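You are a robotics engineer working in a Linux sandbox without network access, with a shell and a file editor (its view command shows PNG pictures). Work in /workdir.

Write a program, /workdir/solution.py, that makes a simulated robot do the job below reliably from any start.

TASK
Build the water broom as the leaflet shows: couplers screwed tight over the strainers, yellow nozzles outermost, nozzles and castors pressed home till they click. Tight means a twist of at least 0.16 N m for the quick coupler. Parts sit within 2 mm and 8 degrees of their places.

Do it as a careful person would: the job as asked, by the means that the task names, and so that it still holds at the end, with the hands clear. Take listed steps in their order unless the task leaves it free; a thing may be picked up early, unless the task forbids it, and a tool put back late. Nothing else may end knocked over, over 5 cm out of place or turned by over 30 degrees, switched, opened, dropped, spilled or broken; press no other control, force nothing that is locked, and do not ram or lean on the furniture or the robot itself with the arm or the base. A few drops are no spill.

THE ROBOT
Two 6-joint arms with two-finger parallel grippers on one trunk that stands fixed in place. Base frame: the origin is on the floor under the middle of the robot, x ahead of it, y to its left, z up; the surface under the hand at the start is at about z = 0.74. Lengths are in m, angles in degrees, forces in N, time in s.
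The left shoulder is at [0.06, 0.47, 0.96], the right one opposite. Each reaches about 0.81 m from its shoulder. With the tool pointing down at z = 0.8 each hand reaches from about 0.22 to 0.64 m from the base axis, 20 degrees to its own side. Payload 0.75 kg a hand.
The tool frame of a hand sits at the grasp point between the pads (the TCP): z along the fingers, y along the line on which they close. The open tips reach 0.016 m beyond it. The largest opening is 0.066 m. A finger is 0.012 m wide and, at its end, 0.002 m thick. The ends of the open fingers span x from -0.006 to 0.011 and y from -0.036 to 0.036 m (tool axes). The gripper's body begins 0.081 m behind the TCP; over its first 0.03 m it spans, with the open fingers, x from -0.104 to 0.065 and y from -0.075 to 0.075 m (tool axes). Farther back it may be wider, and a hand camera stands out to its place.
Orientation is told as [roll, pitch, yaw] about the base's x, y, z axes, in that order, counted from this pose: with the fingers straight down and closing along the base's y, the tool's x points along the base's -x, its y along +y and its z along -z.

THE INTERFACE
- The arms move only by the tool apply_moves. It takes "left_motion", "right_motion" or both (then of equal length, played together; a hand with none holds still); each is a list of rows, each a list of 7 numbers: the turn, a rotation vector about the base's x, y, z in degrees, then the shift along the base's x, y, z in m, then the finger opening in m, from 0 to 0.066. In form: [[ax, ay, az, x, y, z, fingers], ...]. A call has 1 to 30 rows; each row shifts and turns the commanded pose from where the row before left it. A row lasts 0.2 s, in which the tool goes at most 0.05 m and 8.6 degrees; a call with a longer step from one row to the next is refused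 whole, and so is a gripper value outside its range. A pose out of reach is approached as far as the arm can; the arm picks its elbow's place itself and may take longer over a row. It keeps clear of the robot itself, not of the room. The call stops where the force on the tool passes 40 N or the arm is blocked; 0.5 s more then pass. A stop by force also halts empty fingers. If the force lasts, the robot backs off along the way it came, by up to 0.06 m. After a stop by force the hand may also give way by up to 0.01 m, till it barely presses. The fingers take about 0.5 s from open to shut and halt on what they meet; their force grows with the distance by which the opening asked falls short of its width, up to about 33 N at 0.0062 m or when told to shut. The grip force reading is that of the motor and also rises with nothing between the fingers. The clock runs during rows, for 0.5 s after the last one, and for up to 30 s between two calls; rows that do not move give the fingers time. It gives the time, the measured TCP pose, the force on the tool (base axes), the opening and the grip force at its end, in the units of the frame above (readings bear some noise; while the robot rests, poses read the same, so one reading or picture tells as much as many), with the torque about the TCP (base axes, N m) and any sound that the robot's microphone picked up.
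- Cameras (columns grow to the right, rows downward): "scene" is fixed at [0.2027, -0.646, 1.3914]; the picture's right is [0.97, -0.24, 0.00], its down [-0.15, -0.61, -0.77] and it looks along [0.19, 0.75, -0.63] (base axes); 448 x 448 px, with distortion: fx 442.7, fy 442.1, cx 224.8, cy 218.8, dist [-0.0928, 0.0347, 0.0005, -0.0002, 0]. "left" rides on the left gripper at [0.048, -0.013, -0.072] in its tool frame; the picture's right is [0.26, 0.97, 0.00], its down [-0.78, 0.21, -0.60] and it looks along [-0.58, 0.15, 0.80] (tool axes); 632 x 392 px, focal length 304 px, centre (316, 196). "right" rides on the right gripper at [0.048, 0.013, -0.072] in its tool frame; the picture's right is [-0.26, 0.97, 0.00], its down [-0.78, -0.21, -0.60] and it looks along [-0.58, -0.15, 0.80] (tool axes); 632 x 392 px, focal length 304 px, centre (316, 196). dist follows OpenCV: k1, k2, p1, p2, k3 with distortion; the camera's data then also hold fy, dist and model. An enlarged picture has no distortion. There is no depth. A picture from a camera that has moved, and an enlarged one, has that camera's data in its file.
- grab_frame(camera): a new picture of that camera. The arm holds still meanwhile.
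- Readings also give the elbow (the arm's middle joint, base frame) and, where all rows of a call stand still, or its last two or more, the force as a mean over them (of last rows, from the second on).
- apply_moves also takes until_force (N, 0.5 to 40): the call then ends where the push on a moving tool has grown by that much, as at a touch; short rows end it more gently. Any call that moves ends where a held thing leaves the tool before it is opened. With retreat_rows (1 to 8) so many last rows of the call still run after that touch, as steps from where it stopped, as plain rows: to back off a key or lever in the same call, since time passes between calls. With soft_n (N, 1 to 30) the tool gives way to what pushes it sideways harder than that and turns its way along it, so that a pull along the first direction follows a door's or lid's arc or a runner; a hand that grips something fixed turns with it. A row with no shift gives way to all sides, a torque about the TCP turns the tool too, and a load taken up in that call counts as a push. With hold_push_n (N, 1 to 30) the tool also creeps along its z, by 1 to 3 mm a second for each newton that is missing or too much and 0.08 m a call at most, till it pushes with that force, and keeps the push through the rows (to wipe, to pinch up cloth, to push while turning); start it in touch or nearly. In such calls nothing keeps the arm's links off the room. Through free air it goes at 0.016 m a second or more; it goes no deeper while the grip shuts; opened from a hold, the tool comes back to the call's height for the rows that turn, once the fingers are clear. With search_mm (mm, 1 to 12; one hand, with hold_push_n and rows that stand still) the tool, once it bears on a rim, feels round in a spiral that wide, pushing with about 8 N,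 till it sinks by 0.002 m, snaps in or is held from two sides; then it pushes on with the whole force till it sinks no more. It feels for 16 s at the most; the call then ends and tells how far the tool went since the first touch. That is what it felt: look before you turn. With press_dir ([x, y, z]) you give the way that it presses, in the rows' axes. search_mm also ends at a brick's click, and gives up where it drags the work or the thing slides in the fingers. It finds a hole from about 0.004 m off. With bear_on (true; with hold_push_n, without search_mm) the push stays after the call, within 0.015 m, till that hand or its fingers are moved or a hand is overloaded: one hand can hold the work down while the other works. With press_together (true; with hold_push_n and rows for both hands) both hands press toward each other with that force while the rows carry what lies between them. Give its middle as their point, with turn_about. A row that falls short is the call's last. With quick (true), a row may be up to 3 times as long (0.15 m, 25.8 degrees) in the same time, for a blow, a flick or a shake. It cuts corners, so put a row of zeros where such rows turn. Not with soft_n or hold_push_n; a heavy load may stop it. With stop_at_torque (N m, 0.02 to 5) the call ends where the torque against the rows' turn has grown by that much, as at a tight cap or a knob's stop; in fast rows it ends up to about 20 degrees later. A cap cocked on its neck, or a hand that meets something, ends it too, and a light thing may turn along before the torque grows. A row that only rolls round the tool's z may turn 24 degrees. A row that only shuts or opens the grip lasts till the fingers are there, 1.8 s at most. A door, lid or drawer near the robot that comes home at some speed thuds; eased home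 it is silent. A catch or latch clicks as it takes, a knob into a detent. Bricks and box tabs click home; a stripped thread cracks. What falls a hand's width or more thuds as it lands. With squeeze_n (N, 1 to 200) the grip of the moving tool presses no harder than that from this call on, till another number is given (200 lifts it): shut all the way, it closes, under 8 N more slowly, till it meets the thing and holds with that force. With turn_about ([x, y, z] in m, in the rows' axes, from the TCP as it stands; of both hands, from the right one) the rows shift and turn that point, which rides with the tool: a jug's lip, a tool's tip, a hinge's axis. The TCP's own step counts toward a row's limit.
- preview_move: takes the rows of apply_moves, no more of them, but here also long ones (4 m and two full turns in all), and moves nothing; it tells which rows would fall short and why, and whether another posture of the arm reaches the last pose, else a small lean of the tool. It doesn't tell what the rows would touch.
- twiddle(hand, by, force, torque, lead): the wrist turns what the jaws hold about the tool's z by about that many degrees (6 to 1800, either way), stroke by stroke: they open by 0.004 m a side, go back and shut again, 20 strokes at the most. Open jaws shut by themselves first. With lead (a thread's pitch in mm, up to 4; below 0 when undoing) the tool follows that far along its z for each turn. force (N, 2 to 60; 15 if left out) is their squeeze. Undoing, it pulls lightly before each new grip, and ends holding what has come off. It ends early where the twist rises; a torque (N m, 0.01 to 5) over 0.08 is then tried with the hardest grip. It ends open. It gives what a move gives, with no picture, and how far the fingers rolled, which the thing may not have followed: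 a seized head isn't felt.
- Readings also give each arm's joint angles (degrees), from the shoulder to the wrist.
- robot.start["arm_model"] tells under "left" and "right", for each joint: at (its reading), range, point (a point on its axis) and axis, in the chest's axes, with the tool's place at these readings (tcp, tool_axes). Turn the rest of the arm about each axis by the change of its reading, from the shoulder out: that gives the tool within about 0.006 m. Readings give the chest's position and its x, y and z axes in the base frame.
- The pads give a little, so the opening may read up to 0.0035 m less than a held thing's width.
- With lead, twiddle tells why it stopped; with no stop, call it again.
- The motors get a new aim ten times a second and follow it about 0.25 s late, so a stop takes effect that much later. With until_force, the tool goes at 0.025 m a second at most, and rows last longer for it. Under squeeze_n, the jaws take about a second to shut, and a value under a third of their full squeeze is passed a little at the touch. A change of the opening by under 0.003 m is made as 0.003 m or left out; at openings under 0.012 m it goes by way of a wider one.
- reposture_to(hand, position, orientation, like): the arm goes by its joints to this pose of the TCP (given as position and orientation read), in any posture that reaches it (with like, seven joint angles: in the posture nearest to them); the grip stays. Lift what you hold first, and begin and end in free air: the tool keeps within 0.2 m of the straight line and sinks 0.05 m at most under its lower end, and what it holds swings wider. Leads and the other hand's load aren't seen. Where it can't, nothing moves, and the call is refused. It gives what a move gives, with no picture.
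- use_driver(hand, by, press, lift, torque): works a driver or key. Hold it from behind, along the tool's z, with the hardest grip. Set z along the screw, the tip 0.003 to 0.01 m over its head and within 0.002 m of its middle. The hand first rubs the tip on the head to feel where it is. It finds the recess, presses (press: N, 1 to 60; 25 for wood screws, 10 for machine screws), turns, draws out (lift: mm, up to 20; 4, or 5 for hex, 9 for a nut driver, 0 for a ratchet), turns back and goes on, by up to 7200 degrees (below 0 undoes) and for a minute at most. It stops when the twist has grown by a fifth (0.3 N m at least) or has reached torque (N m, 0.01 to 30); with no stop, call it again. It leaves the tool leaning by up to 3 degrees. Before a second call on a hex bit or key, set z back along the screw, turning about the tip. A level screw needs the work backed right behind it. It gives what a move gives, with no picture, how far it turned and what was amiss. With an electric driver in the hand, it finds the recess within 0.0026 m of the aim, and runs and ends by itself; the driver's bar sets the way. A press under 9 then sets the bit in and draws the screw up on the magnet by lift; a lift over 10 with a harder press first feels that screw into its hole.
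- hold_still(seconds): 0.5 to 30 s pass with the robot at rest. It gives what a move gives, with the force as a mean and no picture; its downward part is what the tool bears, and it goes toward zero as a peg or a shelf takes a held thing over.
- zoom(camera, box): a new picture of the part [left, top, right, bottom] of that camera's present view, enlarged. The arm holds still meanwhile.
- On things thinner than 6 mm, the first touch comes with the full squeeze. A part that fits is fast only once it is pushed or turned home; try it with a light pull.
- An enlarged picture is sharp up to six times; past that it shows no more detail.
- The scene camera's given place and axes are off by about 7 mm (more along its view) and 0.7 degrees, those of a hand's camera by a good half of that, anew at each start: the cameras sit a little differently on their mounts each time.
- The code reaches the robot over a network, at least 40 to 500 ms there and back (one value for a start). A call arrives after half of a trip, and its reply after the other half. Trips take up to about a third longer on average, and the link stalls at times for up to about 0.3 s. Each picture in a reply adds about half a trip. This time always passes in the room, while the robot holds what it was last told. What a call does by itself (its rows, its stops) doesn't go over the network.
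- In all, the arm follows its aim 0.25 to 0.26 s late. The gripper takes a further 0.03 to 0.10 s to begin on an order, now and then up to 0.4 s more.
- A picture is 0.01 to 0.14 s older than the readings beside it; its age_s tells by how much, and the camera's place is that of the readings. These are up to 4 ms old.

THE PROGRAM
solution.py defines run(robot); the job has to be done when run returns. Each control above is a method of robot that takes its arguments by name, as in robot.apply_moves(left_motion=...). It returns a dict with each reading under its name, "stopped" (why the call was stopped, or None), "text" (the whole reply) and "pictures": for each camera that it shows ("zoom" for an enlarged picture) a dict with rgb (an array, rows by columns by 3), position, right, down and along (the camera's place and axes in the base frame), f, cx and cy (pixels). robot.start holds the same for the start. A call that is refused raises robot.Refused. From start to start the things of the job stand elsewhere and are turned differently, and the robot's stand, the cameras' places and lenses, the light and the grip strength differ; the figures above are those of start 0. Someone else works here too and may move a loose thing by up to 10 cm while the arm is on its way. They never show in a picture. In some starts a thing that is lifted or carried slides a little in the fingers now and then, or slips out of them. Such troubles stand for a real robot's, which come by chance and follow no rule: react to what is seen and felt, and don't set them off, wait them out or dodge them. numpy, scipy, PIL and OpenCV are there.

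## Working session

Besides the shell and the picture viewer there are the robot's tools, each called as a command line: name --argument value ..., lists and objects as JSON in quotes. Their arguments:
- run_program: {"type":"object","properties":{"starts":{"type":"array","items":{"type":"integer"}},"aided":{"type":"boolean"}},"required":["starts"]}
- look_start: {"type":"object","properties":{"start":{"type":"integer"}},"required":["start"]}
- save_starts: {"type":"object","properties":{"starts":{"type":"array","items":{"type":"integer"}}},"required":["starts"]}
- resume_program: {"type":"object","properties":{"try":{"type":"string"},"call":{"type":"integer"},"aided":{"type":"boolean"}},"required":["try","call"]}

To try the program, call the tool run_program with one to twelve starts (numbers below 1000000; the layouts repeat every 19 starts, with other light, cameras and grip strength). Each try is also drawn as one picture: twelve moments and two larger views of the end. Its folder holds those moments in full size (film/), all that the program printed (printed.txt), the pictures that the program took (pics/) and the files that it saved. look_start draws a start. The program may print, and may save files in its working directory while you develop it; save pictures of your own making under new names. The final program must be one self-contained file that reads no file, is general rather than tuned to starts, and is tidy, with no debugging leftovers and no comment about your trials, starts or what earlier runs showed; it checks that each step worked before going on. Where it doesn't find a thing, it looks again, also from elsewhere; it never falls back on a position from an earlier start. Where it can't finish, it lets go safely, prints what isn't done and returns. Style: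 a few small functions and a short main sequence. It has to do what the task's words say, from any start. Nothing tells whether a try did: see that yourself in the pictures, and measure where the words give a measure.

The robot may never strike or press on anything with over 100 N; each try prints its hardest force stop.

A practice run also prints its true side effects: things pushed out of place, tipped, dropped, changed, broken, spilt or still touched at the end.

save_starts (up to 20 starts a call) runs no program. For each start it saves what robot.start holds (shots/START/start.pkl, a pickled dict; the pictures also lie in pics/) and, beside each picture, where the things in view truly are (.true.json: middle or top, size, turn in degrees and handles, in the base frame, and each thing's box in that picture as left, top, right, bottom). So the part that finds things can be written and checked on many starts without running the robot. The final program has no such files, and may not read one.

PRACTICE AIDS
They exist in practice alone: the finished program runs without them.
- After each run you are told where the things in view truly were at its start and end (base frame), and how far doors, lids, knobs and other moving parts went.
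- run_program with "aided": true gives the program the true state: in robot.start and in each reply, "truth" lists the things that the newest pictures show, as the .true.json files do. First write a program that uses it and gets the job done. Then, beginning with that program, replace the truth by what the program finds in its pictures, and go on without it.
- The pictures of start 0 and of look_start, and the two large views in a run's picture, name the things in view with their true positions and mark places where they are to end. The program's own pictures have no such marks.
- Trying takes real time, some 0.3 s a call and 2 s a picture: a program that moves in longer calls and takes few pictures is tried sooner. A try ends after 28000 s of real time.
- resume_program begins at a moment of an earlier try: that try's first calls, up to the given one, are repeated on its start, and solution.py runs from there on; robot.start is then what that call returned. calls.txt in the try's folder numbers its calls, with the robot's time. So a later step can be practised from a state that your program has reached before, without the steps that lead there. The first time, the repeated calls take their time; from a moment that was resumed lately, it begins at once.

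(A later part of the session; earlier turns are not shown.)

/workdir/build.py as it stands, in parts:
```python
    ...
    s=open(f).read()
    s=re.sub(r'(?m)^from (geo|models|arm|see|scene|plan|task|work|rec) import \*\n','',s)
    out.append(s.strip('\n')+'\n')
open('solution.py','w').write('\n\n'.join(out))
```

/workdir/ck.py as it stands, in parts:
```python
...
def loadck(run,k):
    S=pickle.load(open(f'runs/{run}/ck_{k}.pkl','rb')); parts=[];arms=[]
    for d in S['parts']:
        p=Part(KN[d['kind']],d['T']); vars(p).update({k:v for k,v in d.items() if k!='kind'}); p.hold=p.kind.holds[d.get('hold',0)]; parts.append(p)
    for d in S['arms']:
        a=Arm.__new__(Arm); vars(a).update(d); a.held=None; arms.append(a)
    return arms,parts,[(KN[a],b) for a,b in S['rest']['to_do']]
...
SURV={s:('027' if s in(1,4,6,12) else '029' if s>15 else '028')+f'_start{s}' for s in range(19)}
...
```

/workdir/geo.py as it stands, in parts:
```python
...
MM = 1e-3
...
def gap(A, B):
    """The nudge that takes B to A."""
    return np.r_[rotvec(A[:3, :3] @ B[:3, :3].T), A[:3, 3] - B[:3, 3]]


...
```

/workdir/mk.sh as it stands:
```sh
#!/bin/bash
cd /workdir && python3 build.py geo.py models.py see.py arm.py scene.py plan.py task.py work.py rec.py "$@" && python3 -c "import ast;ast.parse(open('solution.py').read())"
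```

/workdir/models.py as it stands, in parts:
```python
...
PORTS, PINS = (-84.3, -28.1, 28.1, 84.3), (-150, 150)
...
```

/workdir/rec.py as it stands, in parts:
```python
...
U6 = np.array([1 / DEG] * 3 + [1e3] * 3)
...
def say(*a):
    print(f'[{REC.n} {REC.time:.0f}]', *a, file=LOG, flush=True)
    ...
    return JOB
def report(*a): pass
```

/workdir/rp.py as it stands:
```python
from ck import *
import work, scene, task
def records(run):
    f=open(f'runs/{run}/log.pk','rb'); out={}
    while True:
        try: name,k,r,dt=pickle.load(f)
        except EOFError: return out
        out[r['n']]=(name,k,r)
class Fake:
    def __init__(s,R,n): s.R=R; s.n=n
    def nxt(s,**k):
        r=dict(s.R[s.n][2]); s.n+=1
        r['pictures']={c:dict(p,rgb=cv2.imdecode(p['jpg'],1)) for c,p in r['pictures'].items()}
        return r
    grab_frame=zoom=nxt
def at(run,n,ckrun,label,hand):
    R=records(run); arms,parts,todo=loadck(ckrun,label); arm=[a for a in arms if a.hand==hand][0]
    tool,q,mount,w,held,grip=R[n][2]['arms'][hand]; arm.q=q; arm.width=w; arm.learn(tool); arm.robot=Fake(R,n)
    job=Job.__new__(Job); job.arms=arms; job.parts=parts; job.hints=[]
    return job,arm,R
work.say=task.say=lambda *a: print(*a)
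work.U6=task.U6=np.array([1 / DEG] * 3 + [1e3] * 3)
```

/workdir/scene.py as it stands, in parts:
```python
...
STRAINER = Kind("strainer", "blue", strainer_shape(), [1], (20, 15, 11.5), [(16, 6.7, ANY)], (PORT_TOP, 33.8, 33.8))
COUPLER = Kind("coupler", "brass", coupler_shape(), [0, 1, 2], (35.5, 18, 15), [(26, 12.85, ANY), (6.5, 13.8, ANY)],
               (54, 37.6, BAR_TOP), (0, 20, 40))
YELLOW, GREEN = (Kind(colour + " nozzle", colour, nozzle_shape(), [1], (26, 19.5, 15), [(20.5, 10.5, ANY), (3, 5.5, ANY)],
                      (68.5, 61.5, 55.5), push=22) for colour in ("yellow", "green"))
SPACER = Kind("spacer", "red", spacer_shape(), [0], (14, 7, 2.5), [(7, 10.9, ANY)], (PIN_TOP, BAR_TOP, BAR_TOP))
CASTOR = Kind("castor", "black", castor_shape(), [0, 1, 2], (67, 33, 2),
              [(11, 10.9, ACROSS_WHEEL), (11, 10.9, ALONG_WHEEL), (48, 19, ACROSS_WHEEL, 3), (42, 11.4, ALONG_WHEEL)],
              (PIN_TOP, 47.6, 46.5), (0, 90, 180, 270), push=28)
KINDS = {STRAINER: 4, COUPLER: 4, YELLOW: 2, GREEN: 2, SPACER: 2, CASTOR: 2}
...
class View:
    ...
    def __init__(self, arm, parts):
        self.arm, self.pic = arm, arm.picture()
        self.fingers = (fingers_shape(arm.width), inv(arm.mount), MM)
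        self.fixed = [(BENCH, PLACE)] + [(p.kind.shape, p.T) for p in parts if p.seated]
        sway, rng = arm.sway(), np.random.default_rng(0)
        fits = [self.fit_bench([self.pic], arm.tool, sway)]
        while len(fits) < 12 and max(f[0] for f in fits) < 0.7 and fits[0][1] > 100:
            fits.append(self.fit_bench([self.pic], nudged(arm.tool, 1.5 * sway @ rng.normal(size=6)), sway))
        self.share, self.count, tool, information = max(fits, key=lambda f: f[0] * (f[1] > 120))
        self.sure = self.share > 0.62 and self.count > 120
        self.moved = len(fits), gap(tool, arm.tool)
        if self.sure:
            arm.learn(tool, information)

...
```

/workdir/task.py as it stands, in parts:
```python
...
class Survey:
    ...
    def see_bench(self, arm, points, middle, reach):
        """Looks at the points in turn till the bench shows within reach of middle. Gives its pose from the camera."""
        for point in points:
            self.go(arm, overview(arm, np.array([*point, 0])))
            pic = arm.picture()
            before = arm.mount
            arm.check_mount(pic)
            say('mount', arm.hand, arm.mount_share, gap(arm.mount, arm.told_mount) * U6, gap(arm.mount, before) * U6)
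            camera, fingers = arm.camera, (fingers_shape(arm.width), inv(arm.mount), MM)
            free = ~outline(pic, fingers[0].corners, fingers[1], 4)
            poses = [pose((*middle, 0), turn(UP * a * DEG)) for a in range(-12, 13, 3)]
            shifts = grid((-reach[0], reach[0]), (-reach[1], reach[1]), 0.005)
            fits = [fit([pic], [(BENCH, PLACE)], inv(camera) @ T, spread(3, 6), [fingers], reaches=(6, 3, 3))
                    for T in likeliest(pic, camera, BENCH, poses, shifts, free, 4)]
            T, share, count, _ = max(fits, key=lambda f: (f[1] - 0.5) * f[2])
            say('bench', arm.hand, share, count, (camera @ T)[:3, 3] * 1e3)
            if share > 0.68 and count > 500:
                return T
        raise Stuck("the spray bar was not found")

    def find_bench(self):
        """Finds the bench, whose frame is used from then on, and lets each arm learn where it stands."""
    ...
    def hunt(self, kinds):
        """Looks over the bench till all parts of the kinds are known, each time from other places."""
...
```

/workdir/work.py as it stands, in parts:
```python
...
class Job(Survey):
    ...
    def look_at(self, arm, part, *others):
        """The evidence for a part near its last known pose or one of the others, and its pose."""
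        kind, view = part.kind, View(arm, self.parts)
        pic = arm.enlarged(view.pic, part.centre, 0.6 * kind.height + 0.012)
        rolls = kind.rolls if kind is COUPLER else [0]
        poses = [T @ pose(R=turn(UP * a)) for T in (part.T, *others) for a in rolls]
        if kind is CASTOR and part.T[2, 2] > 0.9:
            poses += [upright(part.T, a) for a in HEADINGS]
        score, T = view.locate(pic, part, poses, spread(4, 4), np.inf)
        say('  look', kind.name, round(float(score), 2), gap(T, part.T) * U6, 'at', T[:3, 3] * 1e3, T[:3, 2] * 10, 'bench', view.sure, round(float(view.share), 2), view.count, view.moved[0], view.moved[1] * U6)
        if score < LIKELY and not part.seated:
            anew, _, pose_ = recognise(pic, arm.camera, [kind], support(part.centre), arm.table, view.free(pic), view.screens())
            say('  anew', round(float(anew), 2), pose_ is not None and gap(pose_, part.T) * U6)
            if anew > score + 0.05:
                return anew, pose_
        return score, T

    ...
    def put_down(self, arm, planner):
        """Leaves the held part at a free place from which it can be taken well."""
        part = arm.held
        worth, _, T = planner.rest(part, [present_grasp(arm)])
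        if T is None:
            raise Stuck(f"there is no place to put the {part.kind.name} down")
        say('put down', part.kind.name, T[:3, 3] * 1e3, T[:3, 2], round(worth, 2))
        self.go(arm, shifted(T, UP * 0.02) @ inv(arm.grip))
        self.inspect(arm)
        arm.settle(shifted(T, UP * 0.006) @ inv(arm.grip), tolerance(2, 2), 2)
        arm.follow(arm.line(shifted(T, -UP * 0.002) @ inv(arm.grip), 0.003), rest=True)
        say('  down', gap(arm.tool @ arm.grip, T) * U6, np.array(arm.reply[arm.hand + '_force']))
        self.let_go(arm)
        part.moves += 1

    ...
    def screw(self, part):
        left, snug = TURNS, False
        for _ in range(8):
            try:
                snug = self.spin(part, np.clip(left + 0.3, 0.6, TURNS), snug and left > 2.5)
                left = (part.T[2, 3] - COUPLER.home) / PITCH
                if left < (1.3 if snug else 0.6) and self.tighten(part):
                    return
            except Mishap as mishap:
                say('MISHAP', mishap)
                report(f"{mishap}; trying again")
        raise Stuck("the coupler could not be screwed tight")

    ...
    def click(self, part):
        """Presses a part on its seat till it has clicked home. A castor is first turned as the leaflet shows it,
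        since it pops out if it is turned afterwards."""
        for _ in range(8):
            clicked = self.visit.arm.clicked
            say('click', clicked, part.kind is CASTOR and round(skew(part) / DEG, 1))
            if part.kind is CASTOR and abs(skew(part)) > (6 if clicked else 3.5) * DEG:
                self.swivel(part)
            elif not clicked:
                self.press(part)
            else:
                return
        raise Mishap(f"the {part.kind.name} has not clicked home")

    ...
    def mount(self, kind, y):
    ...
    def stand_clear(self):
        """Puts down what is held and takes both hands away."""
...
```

```bash
cd /workdir && sed -i 's/(6 if clicked else 3.5) \* DEG/(4.5 if clicked else 3.5) * DEG/' work.py && cat geo.py see.py models.py
```

```text
import collections
import functools
import itertools
import re

import cv2
import numpy as np
from scipy.spatial import ConvexHull
from scipy.spatial.transform import Rotation

MM = 1e-3
DEG = np.pi / 180
EX, EY, UP = np.eye(3)


# ---------------------------------------------------------------- rigid poses (4 x 4 matrices)

def unit(v):
    return v / np.maximum(np.linalg.norm(v, axis=-1, keepdims=True), 1e-12)


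def turn(rotvec):
    return cv2.Rodrigues(np.asarray(rotvec, float))[0]


def rotvec(R):
    return Rotation.from_matrix(R).as_rotvec()


def angle(a, b):
    return np.arccos(np.clip(np.dot(unit(a), unit(b)), -1, 1))


def pose(p=(0, 0, 0), R=np.eye(3)):
    T = np.eye(4)
    T[:3, :3], T[:3, 3] = R, p
    return T


def inv(T):
    return pose(-T[:3, :3].T @ T[:3, 3], T[:3, :3].T)


def apply(T, pts):
    return np.asarray(pts) @ T[:3, :3].T + T[:3, 3]


def shifted(T, d):
    return pose(T[:3, 3] + d, T[:3, :3])


def nudged(T, x):
    """T turned by x[:3] about its own origin and shifted by x[3:], both in the outer axes."""
    return pose(T[:3, 3] + x[3:], turn(x[:3]) @ T[:3, :3])


def gap(A, B):
    """The nudge that takes B to A."""
    return np.r_[rotvec(A[:3, :3] @ B[:3, :3].T), A[:3, 3] - B[:3, 3]]


def about(point, rv):
    """The rotation rv about a point."""
    R = turn(rv)
    return pose(point - R @ point, R)


def frame(p, z, x=EX):
    """A pose at p with the given z axis and its x axis as near x as can be."""
    z = unit(np.asarray(z, float))
    y = np.cross(z, x)
    y = unit(y if np.linalg.norm(y) > 1e-3 else np.cross(z, EY))
    return pose(p, np.c_[np.cross(y, z), y, z])


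def heading(a):
    return np.array([np.cos(a), np.sin(a), 0.0])


# ---------------------------------------------------------------- shapes

def circle(r, z, n=24, at=(0, 0), phase=0.0):
    a = phase + np.arange(n) * 2 * np.pi / n
    return np.c_[at[0] + r * np.cos(a), at[1] + r * np.sin(a), np.full(n, z)]


class Shape:
    """Convex solids, and the edges by which they are known in a picture. Built in mm, kept in m."""

    def __init__(self, step=1.5):
        self.step = step
        self.solids, self.corners, self.tubes = [], [], []
        self.pts, self.dirs = np.zeros((0, 3)), np.zeros((0, 3))

    def solid(self, corners):
        corners = np.asarray(corners, float) * MM
        self.solids.append(np.unique(ConvexHull(corners).equations.round(7), axis=0))
        self.corners.append(corners)
        return self

    def mark(self, pts, dirs):
        self.pts, self.dirs = np.r_[self.pts, pts * MM], np.r_[self.dirs, unit(dirs)]
        return self

    def line(self, a, b, n=None):
        a, b = np.array(a, float), np.array(b, float)
        n = n or max(2, round(np.linalg.norm(b - a) / self.step))
        return self.mark(a + np.outer((np.arange(n) + 0.5) / n, b - a), np.tile(b - a, (n, 1)))

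    def ring(self, r, z, at=(0, 0), T=np.eye(4)):
        n = max(16, round(2 * np.pi * r / self.step))
        return self.mark(apply(T, circle(r, z, n, at)), circle(1, 0, n, phase=np.pi / 2) @ T[:3, :3].T)

    def lathe(self, profile, rings=(), at=(0, 0), T=np.eye(4)):
        """A convex turned solid with the profile [(r, z), ...]; rings are the (r, z) of its sharp edges."""
        self.solid(apply(T, np.vstack([circle(r, z, 20, at) for r, z in profile])))
        for (r0, z0), (r1, z1) in zip(profile, profile[1:]):
            if r0 == r1:
                self.tubes.append((*apply(T, [(*at, z0), (*at, z1)]) * MM, r0 * MM))
        for r, z in rings:
            self.ring(r, z, at, T)
        return self

    def prism(self, bottom, top, rims=(0, 1), sides=True):
        bottom, top = np.array(bottom, float), np.array(top, float)
        self.solid(np.r_[bottom, top])
        for i in range(len(top)):
            for k in rims:
                self.line((bottom, top)[k][i - 1], (bottom, top)[k][i])
            if sides:
                self.line(bottom[i], top[i])
        return self

    def box(self, xs, ys, zs, **kw):
        plan = [(xs[0], ys[0]), (xs[1], ys[0]), (xs[1], ys[1]), (xs[0], ys[1])]
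        return self.prism(*([(*c, z) for c in plan] for z in zs), **kw)

    def edges(self, eye):
        """Points and directions of the sharp edges and of the outlines seen from eye."""
        pts, dirs = [self.pts], [self.dirs]
        for a, b, r in self.tubes:
            axis, n = unit(b - a), max(2, round(np.linalg.norm(b - a) / MM / self.step))
            out = eye - a - axis * ((eye - a) @ axis)
            cos = r / max(np.linalg.norm(out), 1e-9)
            if cos < 0.9:
                for side in (-1, 1):
                    rim = r * (cos * unit(out) + side * np.sqrt(1 - cos * cos) * np.cross(axis, unit(out)))
                    pts.append(a + rim + np.outer((np.arange(n) + 0.5) / n, b - a))
                    dirs.append(np.tile(axis, (n, 1)))
        return np.vstack(pts), np.vstack(dirs)

    def hides(self, pts, eye, grow=-0.1 * MM):
        """Which points lie behind a solid, seen from eye."""
        hidden = np.zeros(len(pts), bool)
        for planes in self.solids:
            start = planes[:, :3] @ eye + planes[:, 3] - grow
            rate = (pts - eye) @ planes[:, :3].T
            t = -start / np.where(np.abs(rate) < 1e-12, 1e-12, rate)
            enter = np.where(rate < 0, t, 0).max(1)
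            hidden |= enter < np.where(rate >= 0, t, 1).min(1).clip(None, 1)
        return hidden

    def distance(self, pts):
        """Roughly how far each point is from the shape; below 0 inside."""
        return np.min([(pts @ p[:, :3].T + p[:, 3]).max(1) for p in self.solids], axis=0)


# ---------------------------------------------------------------- pictures and edge fitting

class Picture:
    """A pinhole picture; its camera frame has x to the right, y down and z along the view."""

    def __init__(self, data):
        self.rgb, self.f, self.centre = np.asarray(data["rgb"]), data["f"], np.array([data["cx"], data["cy"]]) - 0.5
        axes = Rotation.from_matrix(np.c_[data["right"], data["down"], data["along"]]).as_matrix()
        self.read = pose(data["position"], axes)
        self.size = np.array(self.rgb.shape[1::-1])
        self.smooth = cv2.GaussianBlur(self.rgb.astype(np.float32), (0, 0), 0.8)
        self.nearest = None

    def project(self, pts):
        return self.centre + self.f * pts[..., :2] / np.maximum(pts[..., 2:], 1e-3)

    def ray(self, uv):
        uv = (np.asarray(uv, float) - self.centre) / self.f
        return np.concatenate([uv, np.ones_like(uv[..., :1])], -1)

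    def inside(self, uv, border=3):
        return ((uv > border) & (uv < self.size - 1 - border)).all(-1)

    def sample(self, uv, image=None):
        flat = uv.reshape(len(uv), -1, 2).astype(np.float32)
        out = cv2.remap(self.smooth if image is None else image, flat, None, cv2.INTER_LINEAR,
                        borderMode=cv2.BORDER_REPLICATE)
        return out.reshape(uv.shape[:-1] + out.shape[2:])

    def nearest_edges(self):
        """For eight directions and every pixel, the nearest edge pixel of about that direction."""
        if self.nearest is None:
            gx, gy = (cv2.Sobel(np.sqrt(self.smooth + 8) * 20, cv2.CV_32F, *d) for d in ((1, 0), (0, 1)))
            best = np.argmax(gx * gx + gy * gy, 2)[..., None]
            gx, gy = (np.take_along_axis(g, best, 2)[..., 0] for g in (gx, gy))
            edge = cv2.Canny(gx.astype(np.int16), gy.astype(np.int16), 20, 40, L2gradient=True) > 0
            way = np.arctan2(gy, gx) * 8 / np.pi
            self.nearest = np.full((8, *edge.shape, 2), -999, np.int16)
            for k in range(8):
                mask = edge & (np.abs((way - k + 4) % 8 - 4) < 0.9)
                if mask.any():
                    labels = cv2.distanceTransformWithLabels((~mask).astype(np.uint8), cv2.DIST_L2, 3,
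                                                             labelType=cv2.DIST_LABEL_PIXEL)[1]
                    self.nearest[k] = np.argwhere(mask)[:, ::-1][labels - 1]
        return self.nearest


class Trace:
    """The visible edge points of posed shapes in one picture, and how they move with a nudge about pivot."""

    def __init__(self, pic, things, pivot, screens=(), spacing=3.0):
        pts, dirs, steps = [], [], []
        for shape, T in things:
            p, d = shape.edges(inv(T)[:3, 3])
            pts.append(apply(T, p))
            dirs.append(d @ T[:3, :3].T)
            steps.append(np.full(len(p), shape.step * MM))
        pts, dirs, steps = np.vstack(pts), np.vstack(dirs), np.concatenate(steps)
        uv = pic.project(pts)
        along = pic.project(pts + dirs * steps[:, None]) - uv
        dense = np.cumsum(np.minimum(np.linalg.norm(along, axis=1) / spacing, 1)) // 1
        keep = np.flatnonzero((np.diff(dense, prepend=0) > 0) & pic.inside(uv) & (pts[:, 2] > 0.02))
        for shape, T, grow in [(*t, -0.1 * MM) for t in things] + list(screens):
            keep = keep[~shape.hides(apply(inv(T), pts[keep]), inv(T)[:3, 3], grow)]
        self.pic, self.pts, self.uv = pic, pts[keep], uv[keep]
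        self.along = unit(along[keep])
        self.normal = self.along[:, ::-1] * [-1, 1]
        moves = np.concatenate([np.cross(np.eye(3)[:, None], self.pts - pivot),
                                np.broadcast_to(np.eye(3)[:, None], (3, len(keep), 3))])
        depth = self.pts[:, 2:]
        self.flow = (pic.f * (moves[..., :2] - moves[..., 2:] * self.pts[:, :2] / depth) / depth).transpose(1, 2, 0)
        self.rate = np.einsum("nc,nck->nk", self.normal, self.flow)

    def chamfer(self, xs):
        """For a batch of nudges: the way across to the nearest like edge, and the distance to it."""
        uv = self.uv + np.einsum("nck,mk->mnc", self.flow, xs, optimize=True)
        cell = np.clip(np.rint(uv).astype(int), 0, self.pic.size - 1)
        way = np.rint(np.arctan2(self.normal[:, 1], self.normal[:, 0]) * 8 / np.pi).astype(int) % 8
        d = self.pic.nearest_edges()[way, cell[..., 1], cell[..., 0]] - uv
        return (d * self.normal).sum(2), np.sqrt((d * d).sum(2))

    def peaks(self, reach):
        """Places and strengths of the edges that cross each point's normal within reach pixels."""
        offsets = np.arange(-reach - 2, reach + 3)
        strip = (self.uv[:, None, None] + offsets[:, None, None] * self.normal[:, None, None]
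                 + np.array([-1.5, 0, 1.5])[:, None] * self.along[:, None, None])
        colour = np.sqrt(self.pic.sample(strip) + 8).mean(2) * 20
        slope = np.linalg.norm(colour[:, 2:] - colour[:, :-2], axis=2) / 2
        before, mid, after = slope[:, :-2], slope[:, 1:-1], slope[:, 2:]
        fine = (after - before) / np.maximum(2 * (2 * mid - before - after), 1e-6)
        return offsets[2:-2] + fine.clip(-0.5, 0.5), ((mid >= before) & (mid > after)) * mid ** 2 / (mid ** 2 + 30)


def search(trace, spread, tries=120):
    """The nudge within about spread (a 6 x k matrix of standard deviations) that lays the trace on edges."""
    rate = trace.rate @ spread
    z = np.random.default_rng(0).normal(size=(tries, spread.shape[1]))
    z[0] = 0
    for sigma in (8, 8, 6, 5, 4, 3, 3, 2, 2, 1.5):
        across, far = trace.chamfer(z @ spread.T)
        w = 0.05 / sigma ** 2 / (1 + (far / sigma) ** 2) ** 2
        H = (w[:, None] * rate.T) @ rate + np.eye(z.shape[1])
        z += np.linalg.solve(H, ((w * across) @ rate - z)[..., None])[..., 0]
    far = trace.chamfer(z @ spread.T)[1]
    return spread @ z[np.argmax(np.exp(-far ** 2 / 4.5).sum(1) - 0.004 * len(rate) * (z * z).sum(1))]


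def polish(traces, spread, so_far, reach):
    """Sub-pixel fit. Gives the nudge, the share of points that found an edge, and the fit's information."""
    rate = np.vstack([t.rate for t in traces])
    places, strength = (np.vstack(v) for v in zip(*(t.peaks(reach) for t in traces)))
    A, z0, z = rate @ spread, np.linalg.pinv(spread) @ so_far, np.zeros(spread.shape[1])
    for sigma in np.geomspace(reach / 2, 0.8, 8):
        miss = places - (A @ z)[:, None]
        like = strength * np.exp(-0.5 * (miss / sigma) ** 2)
        share = like / (like.sum(1, keepdims=True) + 0.15)
        w = share.sum(1) * 0.2 / sigma ** 2
        z += np.linalg.solve((A.T * w) @ A + np.eye(len(z)), A.T @ (share * miss).sum(1) * 0.2 / sigma ** 2 - z - z0)
    found = (strength * (np.abs(places - (A @ z)[:, None]) < 1.5)).max(1)
    return spread @ z, found.mean(), (rate.T * w) @ rate
from models import *


def spread(turning, shifting):
    return np.diag(np.r_[np.ones(3) * turning * DEG, np.ones(3) * shifting * MM])


def fit(pics, things, T, freedom, screens=(), rough=True, reaches=(6, 3)):
    """Fits things, posed relative to T in the camera's frame, to the pictures' edges.
    Gives the pose, the share of edge points that were found, their number, and the fit's information."""
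    def traces(x):
        moved = nudged(T, x)
        found = [Trace(pic, [(s, moved @ A) for s, A in things], moved[:3, 3], screens) for pic in pics]
        return [t for t in found if len(t.uv) >= 10]

    x, share, information = np.zeros(6), 0.0, np.zeros((6, 6))
    for reach in [None] * rough + list(reaches):
        seen = traces(x)
        if not seen:
            return T, 0.0, 0, information
        if reach is None:
            x = search(seen[-1], freedom)
        else:
            step, share, information = polish(seen, freedom, x, reach)
            x = x + step
    return nudged(T, x), share, sum(len(t.uv) for t in seen), information


def find_mount(pic, told, opening):
    """Where the camera truly sits on the gripper, from its view of the black fingertips.
    Gives the share of their edge points that were found, and the camera's pose."""
    shape, T = fingers_shape(opening), inv(told)
    trace = Trace(pic, [(shape, T)], np.zeros(3))
    inward = pic.sample(trace.uv[:, None] + 2 * trace.normal[:, None], outline(pic, shape.corners, T).astype(np.float32))
    outward = trace.normal * np.where(inward > 0.5, -3, 3)
    across = np.arange(-14, 14, 0.7)
    shifts = np.array(list(itertools.product(across, across, np.arange(-22, 22, 1.5)))) * MM
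    light, scores = np.log(pic.smooth.max(2) + 10), []
    for some in np.array_split(shifts, 16):
        uv = pic.project(trace.pts + some[:, None])
        scores.append((pic.sample(uv + outward, light) - pic.sample(uv - outward, light)).clip(-0.7, 0.7).mean(1))
    T, share, _, _ = fit([pic], [(shape, np.eye(4))], shifted(T, shifts[np.argmax(np.concatenate(scores))]),
                         spread(0.1, 3), rough=False, reaches=(3, 3))
    return share, inv(T)


def likeliest(pic, camera, shape, poses, shifts, free, count, sigma=3.0):
    """Of the poses, each moved by each of the shifts, so many unlike ones that lie best on the picture's edges.
    free marks the pixels that the fingers do not hide."""
    found = []
    for T in poses:
        eye = apply(inv(T), camera[:3, 3])
        pts, dirs = shape.edges(eye)
        keep = np.arange(0, len(pts), len(pts) // 500 + 1)
        keep = keep[~shape.hides(pts[keep], eye)]
        seen = inv(camera) @ T
        pts, dirs = apply(seen, pts[keep]), dirs[keep] @ seen[:3, :3].T
        along = pic.project(pts + dirs * MM) - pic.project(pts)
        way = np.rint(np.arctan2(along[:, 0], -along[:, 1]) * 8 / np.pi).astype(int) % 8
        uv = pic.project(pts + (shifts @ camera[:3, :3])[:, None])
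        u, v = np.moveaxis(np.clip(np.rint(uv).astype(int), 0, pic.size - 1), 2, 0)
        far = ((pic.nearest_edges()[way, v, u] - uv) ** 2).sum(2)
        score = ((np.exp(-far / (2 * sigma ** 2)) - 0.3) * (free[v, u] & pic.inside(uv))).mean(1)
        found += [(score[k], shifted(T, shifts[k])) for k in np.argsort(-score)[:5 * count]]
    best = []
    for score, T in sorted(found, key=lambda f: -f[0]):
        if len(best) < count and all(np.abs(gap(T, B) / spread(25, 15).diagonal()).max() > 1 for B in best):
            best.append(T)
    return best


def outline(pic, solids, T, grow=0):
    """The pixels that convex solids, posed by T in the camera's frame, cover."""
    mask = np.zeros(pic.rgb.shape[:2], np.uint8)
    for corners in solids:
        pts = apply(T, corners)
        if pts[:, 2].max() > 0.01:
            hull = cv2.convexHull(np.rint(pic.project(pts).clip(-2e4, 2e4)).astype(np.int32))
            cv2.fillConvexPoly(mask, hull, 1)
    return cv2.dilate(mask, np.ones((2 * grow + 1,) * 2, np.uint8)) > 0


def grid(xs, ys, step):
    x, y = np.meshgrid(np.arange(*xs, step), np.arange(*ys, step))
    return np.c_[x.ravel(), y.ravel(), 0 * x.ravel()]
from geo import *


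# ---------------------------------------------------------------- the things, in mm; a part's z is up when it is fitted

def chamfered(r, z0, z1, c0, c1):
    return [(r - c0, z0), (r, z0 + c0), (r, z1 - c1), (r - c1, z1)]


def strainer_shape():
    stem, head = [(3.5, 0), (4.7, 1.3), (4.7, 11)], chamfered(6.7, 11, 20.2, 0.2, 1)
    return Shape(0.7).lathe(stem, stem[:2]).lathe(head, [*head[1:], (3.45, 20.2)])


def coupler_shape():
    shape = Shape(0.9).prism(circle(14, 0, 6), circle(14, 12.85, 6)).ring(9.1, 0)
    shape.lathe([(10.9, 12.85), (10.9, 16.75)], [(10.9, 12.85)])
    return shape.lathe([(12.85, 16.75), (12.85, 34.8), (12.2, 35.5)], [(12.85, 16.75), (12.2, 35.5), (6.85, 35.5)])


def nozzle_shape():
    plug, head = [(4.3, 0), (5.5, 1.2), (5.5, 13)], chamfered(10.5, 13, 26.15, 0.85, 1)
    return Shape(0.8).lathe(plug, [*plug, (5.5, 5.15), (5.5, 8.2)]).lathe(head, [*head, (8.3, 26.15)])


def spacer_shape():
    body = [(10.9, 0), (10.9, 13.7)]
    return Shape(0.8).lathe(body, [*body, (6.37, 0), (6.37, 13.7)])


def castor_shape():
    shape = Shape(1.2).lathe([(10.9, 0), (10.9, 21.2)], [(10.9, 0), (7.05, 0)])
    shape.lathe([(12.4, 21.2), (12.4, 25.3)], [(12.4, 21.2)])
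    tyre = chamfered(19, -8.45, 8.45, 2.5, 2.5)
    shape.lathe(tyre, [*tyre[1:3], (12, -8.45), (12, 8.45)], T=pose((3, 0, 48.25), turn(EX * np.pi / 2)))
    shape.box((-10.95, 10.95), (-11.4, 11.4), (25.3, 27.3), rims=(0,), sides=False)
    cheek = [(-10.95, 27.3), (10.95, 27.3), (8.8, 50.5), (3, 55.8), (-2.8, 50.5)]
    for side in (-1, 1):
        shape.prism(*([(x, side * y, z) for x, z in cheek] for y in (8.45, 11.4)), rims=(1,), sides=False)
    return shape


PORTS, PINS = (-84.3, -28.1, 28.1, 84.3), (-150, 150)
BAR_TOP, PORT_TOP, PIN_TOP = 33, 44.8, 65.9


def bench_shape():
    """The bar in its fixture and what stands round it. The origin is on the table under the bar's middle."""
    shape = Shape(1.5).box((-35.6, 36.4), (-189.7, 189.7), (0, 6.3))
    shape.box((-14.9, 14.9), (-168.7, 168.7), (6.3, BAR_TOP), rims=()).line((14.9, -168, BAR_TOP), (14.9, 168, BAR_TOP))
    for side in (-1, 1):
        shape.line((-14, side * 168.7, BAR_TOP), (14, side * 168.7, BAR_TOP))
        shape.box((-14.9, 14.9), (side * 170.5, side * 181.3), (6.3, 21.2))
        for front in (-1, 1):
            shape.box((front * 15.7, front * 26.1), (side * 104.5, side * 132), (6.3, 21.2))
    for y in PORTS:
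        port = [(8.6, BAR_TOP), (8.6, PORT_TOP - 1.1), (8.3, PORT_TOP - 0.85)]
        shape.lathe(port, [port[0], (7.6, PORT_TOP), (5.15, PORT_TOP - 0.8)], (0, y))
    for y in PINS:
        pin = [(5.9, BAR_TOP), (5.9, PIN_TOP - 1.6), (4.45, PIN_TOP)]
        shape.lathe(pin, pin, (0, y))
    for side in (-1, 1):
        shape.box((-180.8, -88.7), (side * 33, side * 217), (0, 17))
        shape.lathe([(5, 17), (5, 29)], [(5, 17)], (-110.5, side * 194))
        for y in (56, 102, 148, 194):
            shape.ring(5.3, 17, (-158.6, side * y))
    shape.box((-27, 17), (377, 421), (0, 20))
    return shape


def finger_section(opening, back):
    """The corners (x, y, z) of the cross-section of the +y finger so many mm behind its tip."""
    k, inner = min(back, 72) / 16, 0.515 * opening / MM - 0.1
    near, far, y0, y1 = 6 + 3.3 * k, -4.3 - 5 * k, inner + 1.25 * k, inner + 1.65 + 6.6 * k
    return np.array([(x, y, 16 - back) for x, y in ((near, y0), (far, y0), (far, y1), (near, y1))])


def fingers_shape(opening):
    shape = Shape(0.7)
    for side in (-1, 1):
        tip, mid, root = (finger_section(opening, back) * [1, side, 1] for back in (0, 16, 72))
        shape.solid(np.r_[tip, root + np.outer([1, 0, 0, 1], [4, 0, 0])]).line(tip[0], tip[3], 4).line(tip[0], tip[1], 12)
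        shape.line(tip[1], mid[1], 20).line(tip[3], mid[3], 20)
    return shape


def surroundings_shape():
    """Room to stay out of: scrap dish, piston, valve, brass inlet and leaflets."""
    shape = Shape()
    for xs, ys, top in (((-212, -117), (310, 458), 28), ((-15, 5), (389, 409), 110), ((-110, 10), (465, 620), 150),
                        ((15, 60), (-10, 10), 32)):
        shape.solid([(x, y, z) for x in xs for y in ys for z in (0, top)])
    return shape.solid([(x, y, z) for x, z in ((60, 0), (160, 280), (400, 0)) for y in (-300, 700)])


BODY = (((-30, -75, -115), (30, 75, -81)), ((28, -27, -98), (66, 27, -68)), ((-105, -25, -145), (-30, 25, -90)),
        ((-35, -40, -230), (35, 40, -115)))


BODY_CORNERS = np.array([corner for box in BODY for corner in itertools.product(*zip(*box))]) * MM


def hand_points(opening):
    """Points all over the gripper, in the tool's frame."""
    pts = []
    for back in (0, 2, 5, 9, 14, 20, 27, 35, 44, 54, 65, 76, 88):
        corners = finger_section(opening, back)
        for a, b in zip(corners, np.roll(corners, 1, 0)):
            row = np.linspace(a, b, int(np.linalg.norm(b - a) / (3 + back / 10)) + 2)[1:]
            pts += [row, row * [1, -1, 1]]
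    for lo, hi in BODY:
        axes = [np.linspace(a, b, int((b - a) / 12) + 2) for a, b in zip(lo, hi)]
        block = np.stack(np.meshgrid(*axes), -1).reshape(-1, 3)
        pts.append(block[(np.isclose(block, lo) | np.isclose(block, hi)).any(1)])
    return np.vstack(pts) * MM
```

```bash
cd /workdir && python3 - <<'E'
import re
def sub(f,a,b,n=1):
    s=open(f).read(); assert s.count(a)==n,(f,a,s.count(a)); open(f,'w').write(s.replace(a,b))
sub('scene.py','''        self.moved = len(fits), gap(tool, arm.tool)
''','''        say_moved(len(fits), gap(tool, arm.tool))
''')
sub('work.py',', view.moved[0], view.moved[1] * U6)',', *MOVED)',2)
sub('task.py','''            before = arm.mount
''','')
sub('task.py',', gap(arm.mount, before) * U6)',')')
sub('work.py','report(f"{mishap}; trying again")','print(f"Trying again: {mishap}.")',2)
s=open('rec.py').read().replace("def report(*a): pass\n","MOVED = []\ndef say_moved(n, g): MOVED[:] = n, g * U6\n"); open('rec.py','w').write(s)
s=open('rp.py').read()+"scene.say_moved=lambda *a: None\nwork.MOVED=[]\n"; open('rp.py','w').write(s)
E
cat > head.py <<'E'
"""Builds the water broom: strainers, couplers, nozzles, spacers and castors, in the leaflet's order.

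The arms' readings are too coarse for the work, so every look also fits a model of the spray bar's bench to the
picture and corrects the arm by it. Parts are found by colour and outline, grasps are planned round what lies near,
and each step is checked by sight, by its click or by the twist that it takes.
"""
E
cat > fmain.py <<'E'
# ---------------------------------------------------------------- the job

def steps(job):
    """The leaflet's steps in order, each a kind of part and its place along the bar. The ports nearest to the
    robot's middle come first, so that a hand can come in from the free side."""
    middle = np.mean([arm.root[1, 3] for arm in job.arms])
    ports = sorted(PORTS, key=lambda y: abs(y * MM - middle))
    return ([(STRAINER, y) for y in ports] + [(COUPLER, y) for y in ports]
            + [(YELLOW if y in (PORTS[0], PORTS[-1]) else GREEN, y) for y in ports]
            + [(SPACER, y) for y in PINS] + [(CASTOR, y) for y in PINS])


def run(robot):
    job, done = Job(robot), 0
    try:
        job.find_bench()
        for _ in range(2):
            job.hunt(KINDS)
        for kind, y in steps(job):
            job.mount(kind, y)
            done += 1
        print("The water broom is built.")
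    except (Stuck, robot.Refused) as why:
        left = ", ".join(f"{kind.name} at {y:.0f} mm" for kind, y in steps(job)[done:])
        print(f"Stopped: {why}. Not done, by place along the bar: {left}.")
    finally:
        job.stand_clear()
E
cat > final.py <<'E'
import re,ast
out=[]
for f in 'head geo models see arm scene plan task work fmain'.split():
    s=open(f+'.py').read()
    s=re.sub(r'(?m)^from (geo|models|arm|see|scene|plan|task|work|rec) import \*\n','',s)
    s=re.sub(r'(?m)^ *say(_moved)?\(.*\n','',s)
    out.append(s.strip('\n')+'\n')
s=out[0]+'\n\n'.join(out[1:])
ast.parse(s); open('clean.py','w').write(s); print(len(s.split('\n')),'lines')
E
python3 final.py; python3 -m pyflakes clean.py 2>&1 | head; awk 'length>125' clean.py | wc -l; python3 - <<'E'
import ast,collections
s=open('/workdir/clean.py').read(); t=ast.parse(s)
names=collections.Counter()
for n in ast.walk(t):
    if isinstance(n,ast.Name) and isinstance(n.ctx,ast.Load): names[n.id]+=1
    if isinstance(n,ast.Attribute) and isinstance(n.ctx,ast.Load): names[n.attr]+=1
for n in ast.walk(t):
    if isinstance(n,(ast.FunctionDef,ast.ClassDef)) and not names[n.name] and not n.name.startswith('__'): print('unused def',n.name)
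    if isinstance(n,ast.Name) and isinstance(n.ctx,ast.Store) and not names[n.id]: print('unused name',n.id,n.lineno)
    if isinstance(n,ast.Attribute) and isinstance(n.ctx,ast.Store) and not names[n.attr]: print('unused attr',n.attr,n.lineno)
for f in ast.walk(t):
    if isinstance(f,ast.FunctionDef):
        L={n.id for n in ast.walk(f) if isinstance(n,ast.Name) and isinstance(n.ctx,ast.Load)}
        S={n.id for n in ast.walk(f) if isinstance(n,ast.Name) and isinstance(n.ctx,ast.Store)}|{a.arg for a in f.args.args}
        if S-L-{'_','self'}: print(f.name,S-L-{'_','self'})
E
```

```text
1862 lines
python3.13: No module named pyflakes
3
unused def run
unused name _ 448
unused name _ 448
unused name _ 718
unused name _ 816
unused name _ 1579
unused name _ 1724
unused name _ 1761
unused name _ 1851
unused name _ 614
unused name _ 1202
unused name _ 1471
unused name _ 1559
unused name _ 1706
unused name _ 697
unused name _ 915
unused name _ 1369
unused name _ 1497
unused name _ 954
unused name _ 955
put_down {'worth'}
```

```bash
cd /workdir && sed -i "s/        worth, _, T = planner.rest(part, \[present_grasp(arm)\])/        T = planner.rest(part, [present_grasp(arm)])[2]/; s/T\[:3, 2\], round(worth, 2))/T[:3, 2])/" work.py && grep -n "planner.rest\|'put down'" work.py && python3 final.py && awk 'length>122 {print FILENAME": "FNR": "length}' clean.py && ./mk.sh main.py && export OMP_NUM_THREADS=1 OPENBLAS_NUM_THREADS=1 && timeout 500 python3 sim.py 4,18 | tail -8
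```

```text
142:        T = planner.rest(part, [present_grasp(arm)])[2]
145:        say('put down', part.kind.name, T[:3, 3] * 1e3, T[:3, 2])
1862 lines
clean.py: 504: 126
clean.py: 691: 125
clean.py: 915: 125
clean.py: 952: 124
clean.py: 1101: 127
clean.py: 1284: 125
clean.py: 1393: 124
clean.py: 1497: 128
clean.py: 1513: 125
clean.py: 1618: 123
clean.py: 1660: 123
4 | moves | 20 | t | 19 | tmax | 2 | relay cast -0.7/-0.7 g19
18 | moves | 20 | t | 17 | tmax | 2 | NO yellow nozzle | relay cast 0.0/0.0 g19
```

```bash
cd /workdir && cat sim.py; export OMP_NUM_THREADS=1 OPENBLAS_NUM_THREADS=1; python3 - <<'E'
from ck import *
arms,parts,todo=loadck(SURV[18],0)
print([(p.kind.name,round(float(p.score),2)) for p in parts])
E
grep -h "yellow" runs/040_start94/say.txt | cut -c1-150 | head -20
```

```text
from ck import *
import types
exec(open('main.py').read().split('def run')[0])
def simulate(arms,parts,todo,verbose=False):
    out=[]; n=0; worst=9; tmax=0
    for kind,y in todo:
        if not any(p.kind is kind and not p.seated for p in parts): out.append(f'NO {kind.name}'); continue
        for tries in range(8):
            t=time.time(); P=Planner(arms,parts,kind,y); m=P.best(); tmax=max(tmax,time.time()-t)
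            if m is None or m.merit<-7.5: out.append(f'FAIL {kind.name} {y} {m and round(m.merit,1)} '+str([(p.centre*1e3,p.T[:3,2]) for p in parts if p.kind is kind and not p.seated])); break
            p=m.part; g=m.grasp; n+=1
            if verbose: print(kind.name,y,p.kind.name,p.centre*1e3,p.T[:3,2],g.arm.hand,round(g.tilt/DEG),'girth',g.hold.girth,'direct',m.direct,round(m.merit,2),round(g.merit,2),round(time.time()-t,1))
            if m.direct:
                w,T=setting(g,seatings(kind,y,5),P.round_seat(P.others(p))); p.T=T; p.seated=True
                if m.merit<-0.7: out.append(f'{kind.name[:4]}{y:.0f}:{m.merit:.1f}/{g.merit:.1f}/{w:.1f}')
                break
            w,_,T=P.rest(p,[g._replace(merit=9)])
            if T is None: out.append(f'NOREST {p.kind.name}'); break
            T=shifted(T,UP*(support(Part(p.kind,T).centre)[2]-p.kind.lowest(T)))
            if m.merit<0 or p.kind is not kind or abs(g.hold.girth-p.kind.holds[0].girth)>1e-6: out.append(f'relay {p.kind.name[:4]}{"" if p.kind is kind else "(clear)"} {m.merit:.1f}/{g.merit:.1f} g{g.hold.girth*1e3:.0f}')
            p.T=T; p.moves+=1
        else: out.append(f'LOOP {kind.name} {y}')
    return n,tmax,out
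if __name__=='__main__':
  for s in map(int,sys.argv[1].split(',')):
    arms,parts,todo=loadck(SURV[s],0); t=time.time(); todo=steps(types.SimpleNamespace(arms=arms))
    for a in arms: a.error=np.zeros(6)
    for p in parts: p.ground(p.centre+UP)
    n,tmax,out=simulate(arms,parts,todo,len(sys.argv)>2)
    print(s,'moves',n,'t',round(time.time()-t),'tmax',round(tmax),*out,sep=' | ',flush=True)
[('strainer', 1.19), ('strainer', 1.12), ('spacer', 1.15), ('yellow nozzle', 1.04), ('strainer', 1.14), ('spacer', 1.13), ('strainer', 1.13), ('coupler', 0.98), ('green nozzle', 0.99), ('coupler', 0.97), ('castor', 0.95), ('green nozzle', 0.96), ('castor', 1.1), ('coupler', 1.03), ('coupler', 1.06)]
[8 6]   spot brass [-229.1  -96.     0. ] 1.02 ('yellow nozzle', array([-223.9, -101.2,   10.6]), array([-8.6,  5.1,  0. ]))
[22 33]   spot brass [-197.7 -285.3    0. ] 0.97 ('yellow nozzle', array([-195.3, -292.5,    9.8]), array([-2.8,  9.6, -0. ]))
[629 1240] move yellow nozzle [-195.4 -292.3   10.5] [-0.3  1.  -0. ] right tilt 52 direct True merit 2.18
[632 1246]   look yellow nozzle 0.98 [ 0.2  0.1  0.   0.1 -0.1  0.3] at [-191.7 -304.8   10.8] [-2.8  9.6  0. ] bench True 0.93 125 1 [ 0.   0.2  0.1 
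[662 1294]   look yellow nozzle 1.01 [ 1.8 -1.9  0.9  0.3  0.3 -5.3] at [ 0.2 84.5 56.1] [-0.1  0.1 10. ] bench True 0.74 720 1 [-0.4  0.1 -0.  -0.1  
[662 1294] move yellow nozzle [-223.9 -101.2   10.5] [-0.9  0.5  0. ] right tilt -90 direct False merit 2.3
[665 1302]   look yellow nozzle 0.97 [ 0.   0.1 -0.3 -0.2  0.5  0.1] at [-212.9 -107.4   10.6] [-8.6  5.1  0. ] bench True 0.97 314 1 [ 0.3  0.8 -0.2 
[670 1309] put down yellow nozzle [-235.    19.5   10.5] [-0. -1.  0.] 2.3
[676 1323] move yellow nozzle [-234.9    7.7    9.5] [ 0. -1. -0.] right tilt 62 direct True merit 1.87
[680 1331]   look yellow nozzle 1.12 [-0.7  0.  -0.  -3.   0.4  0.1] at [-237.9   21.2    9.7] [  0.  -10.    0.1] bench False 0.92 46 1 [ 0.2 -0.  -0
[710 1378]   look yellow nozzle 1.08 [ 0.9  0.6  0.4 -0.2  0.6 -6.4] at [  0.  -83.4  55.2] [ 0.2 -0.1 10. ] bench True 0.78 917 1 [ 0.1 -0.6  0.  -0.
[851 1652]   spot brass [-109.   440.2    0. ] 0.24 ('yellow nozzle', array([-122.4,  448.7,   12.3]), array([-0.1, -7.5,  6.7]))
[868 1692]   spot brass [-109.9  438.9    0. ] 0.48 ('yellow nozzle', array([-120.8,  429.4,    6.8]), array([ 9.5, -0.4,  3.2]))
[903 1782]   spot brass [-110.4  438.     0. ] 0.31 ('yellow nozzle', array([-109.9,  426.7,   13.8]), array([-9.6,  0.4, -2.8]))
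[954 1905]   spot brass [-111.1  440.3    0. ] 0.39 ('yellow nozzle', array([-110.3,  437.1,   15.4]), array([-9.7,  0.4, -2.3]))
```

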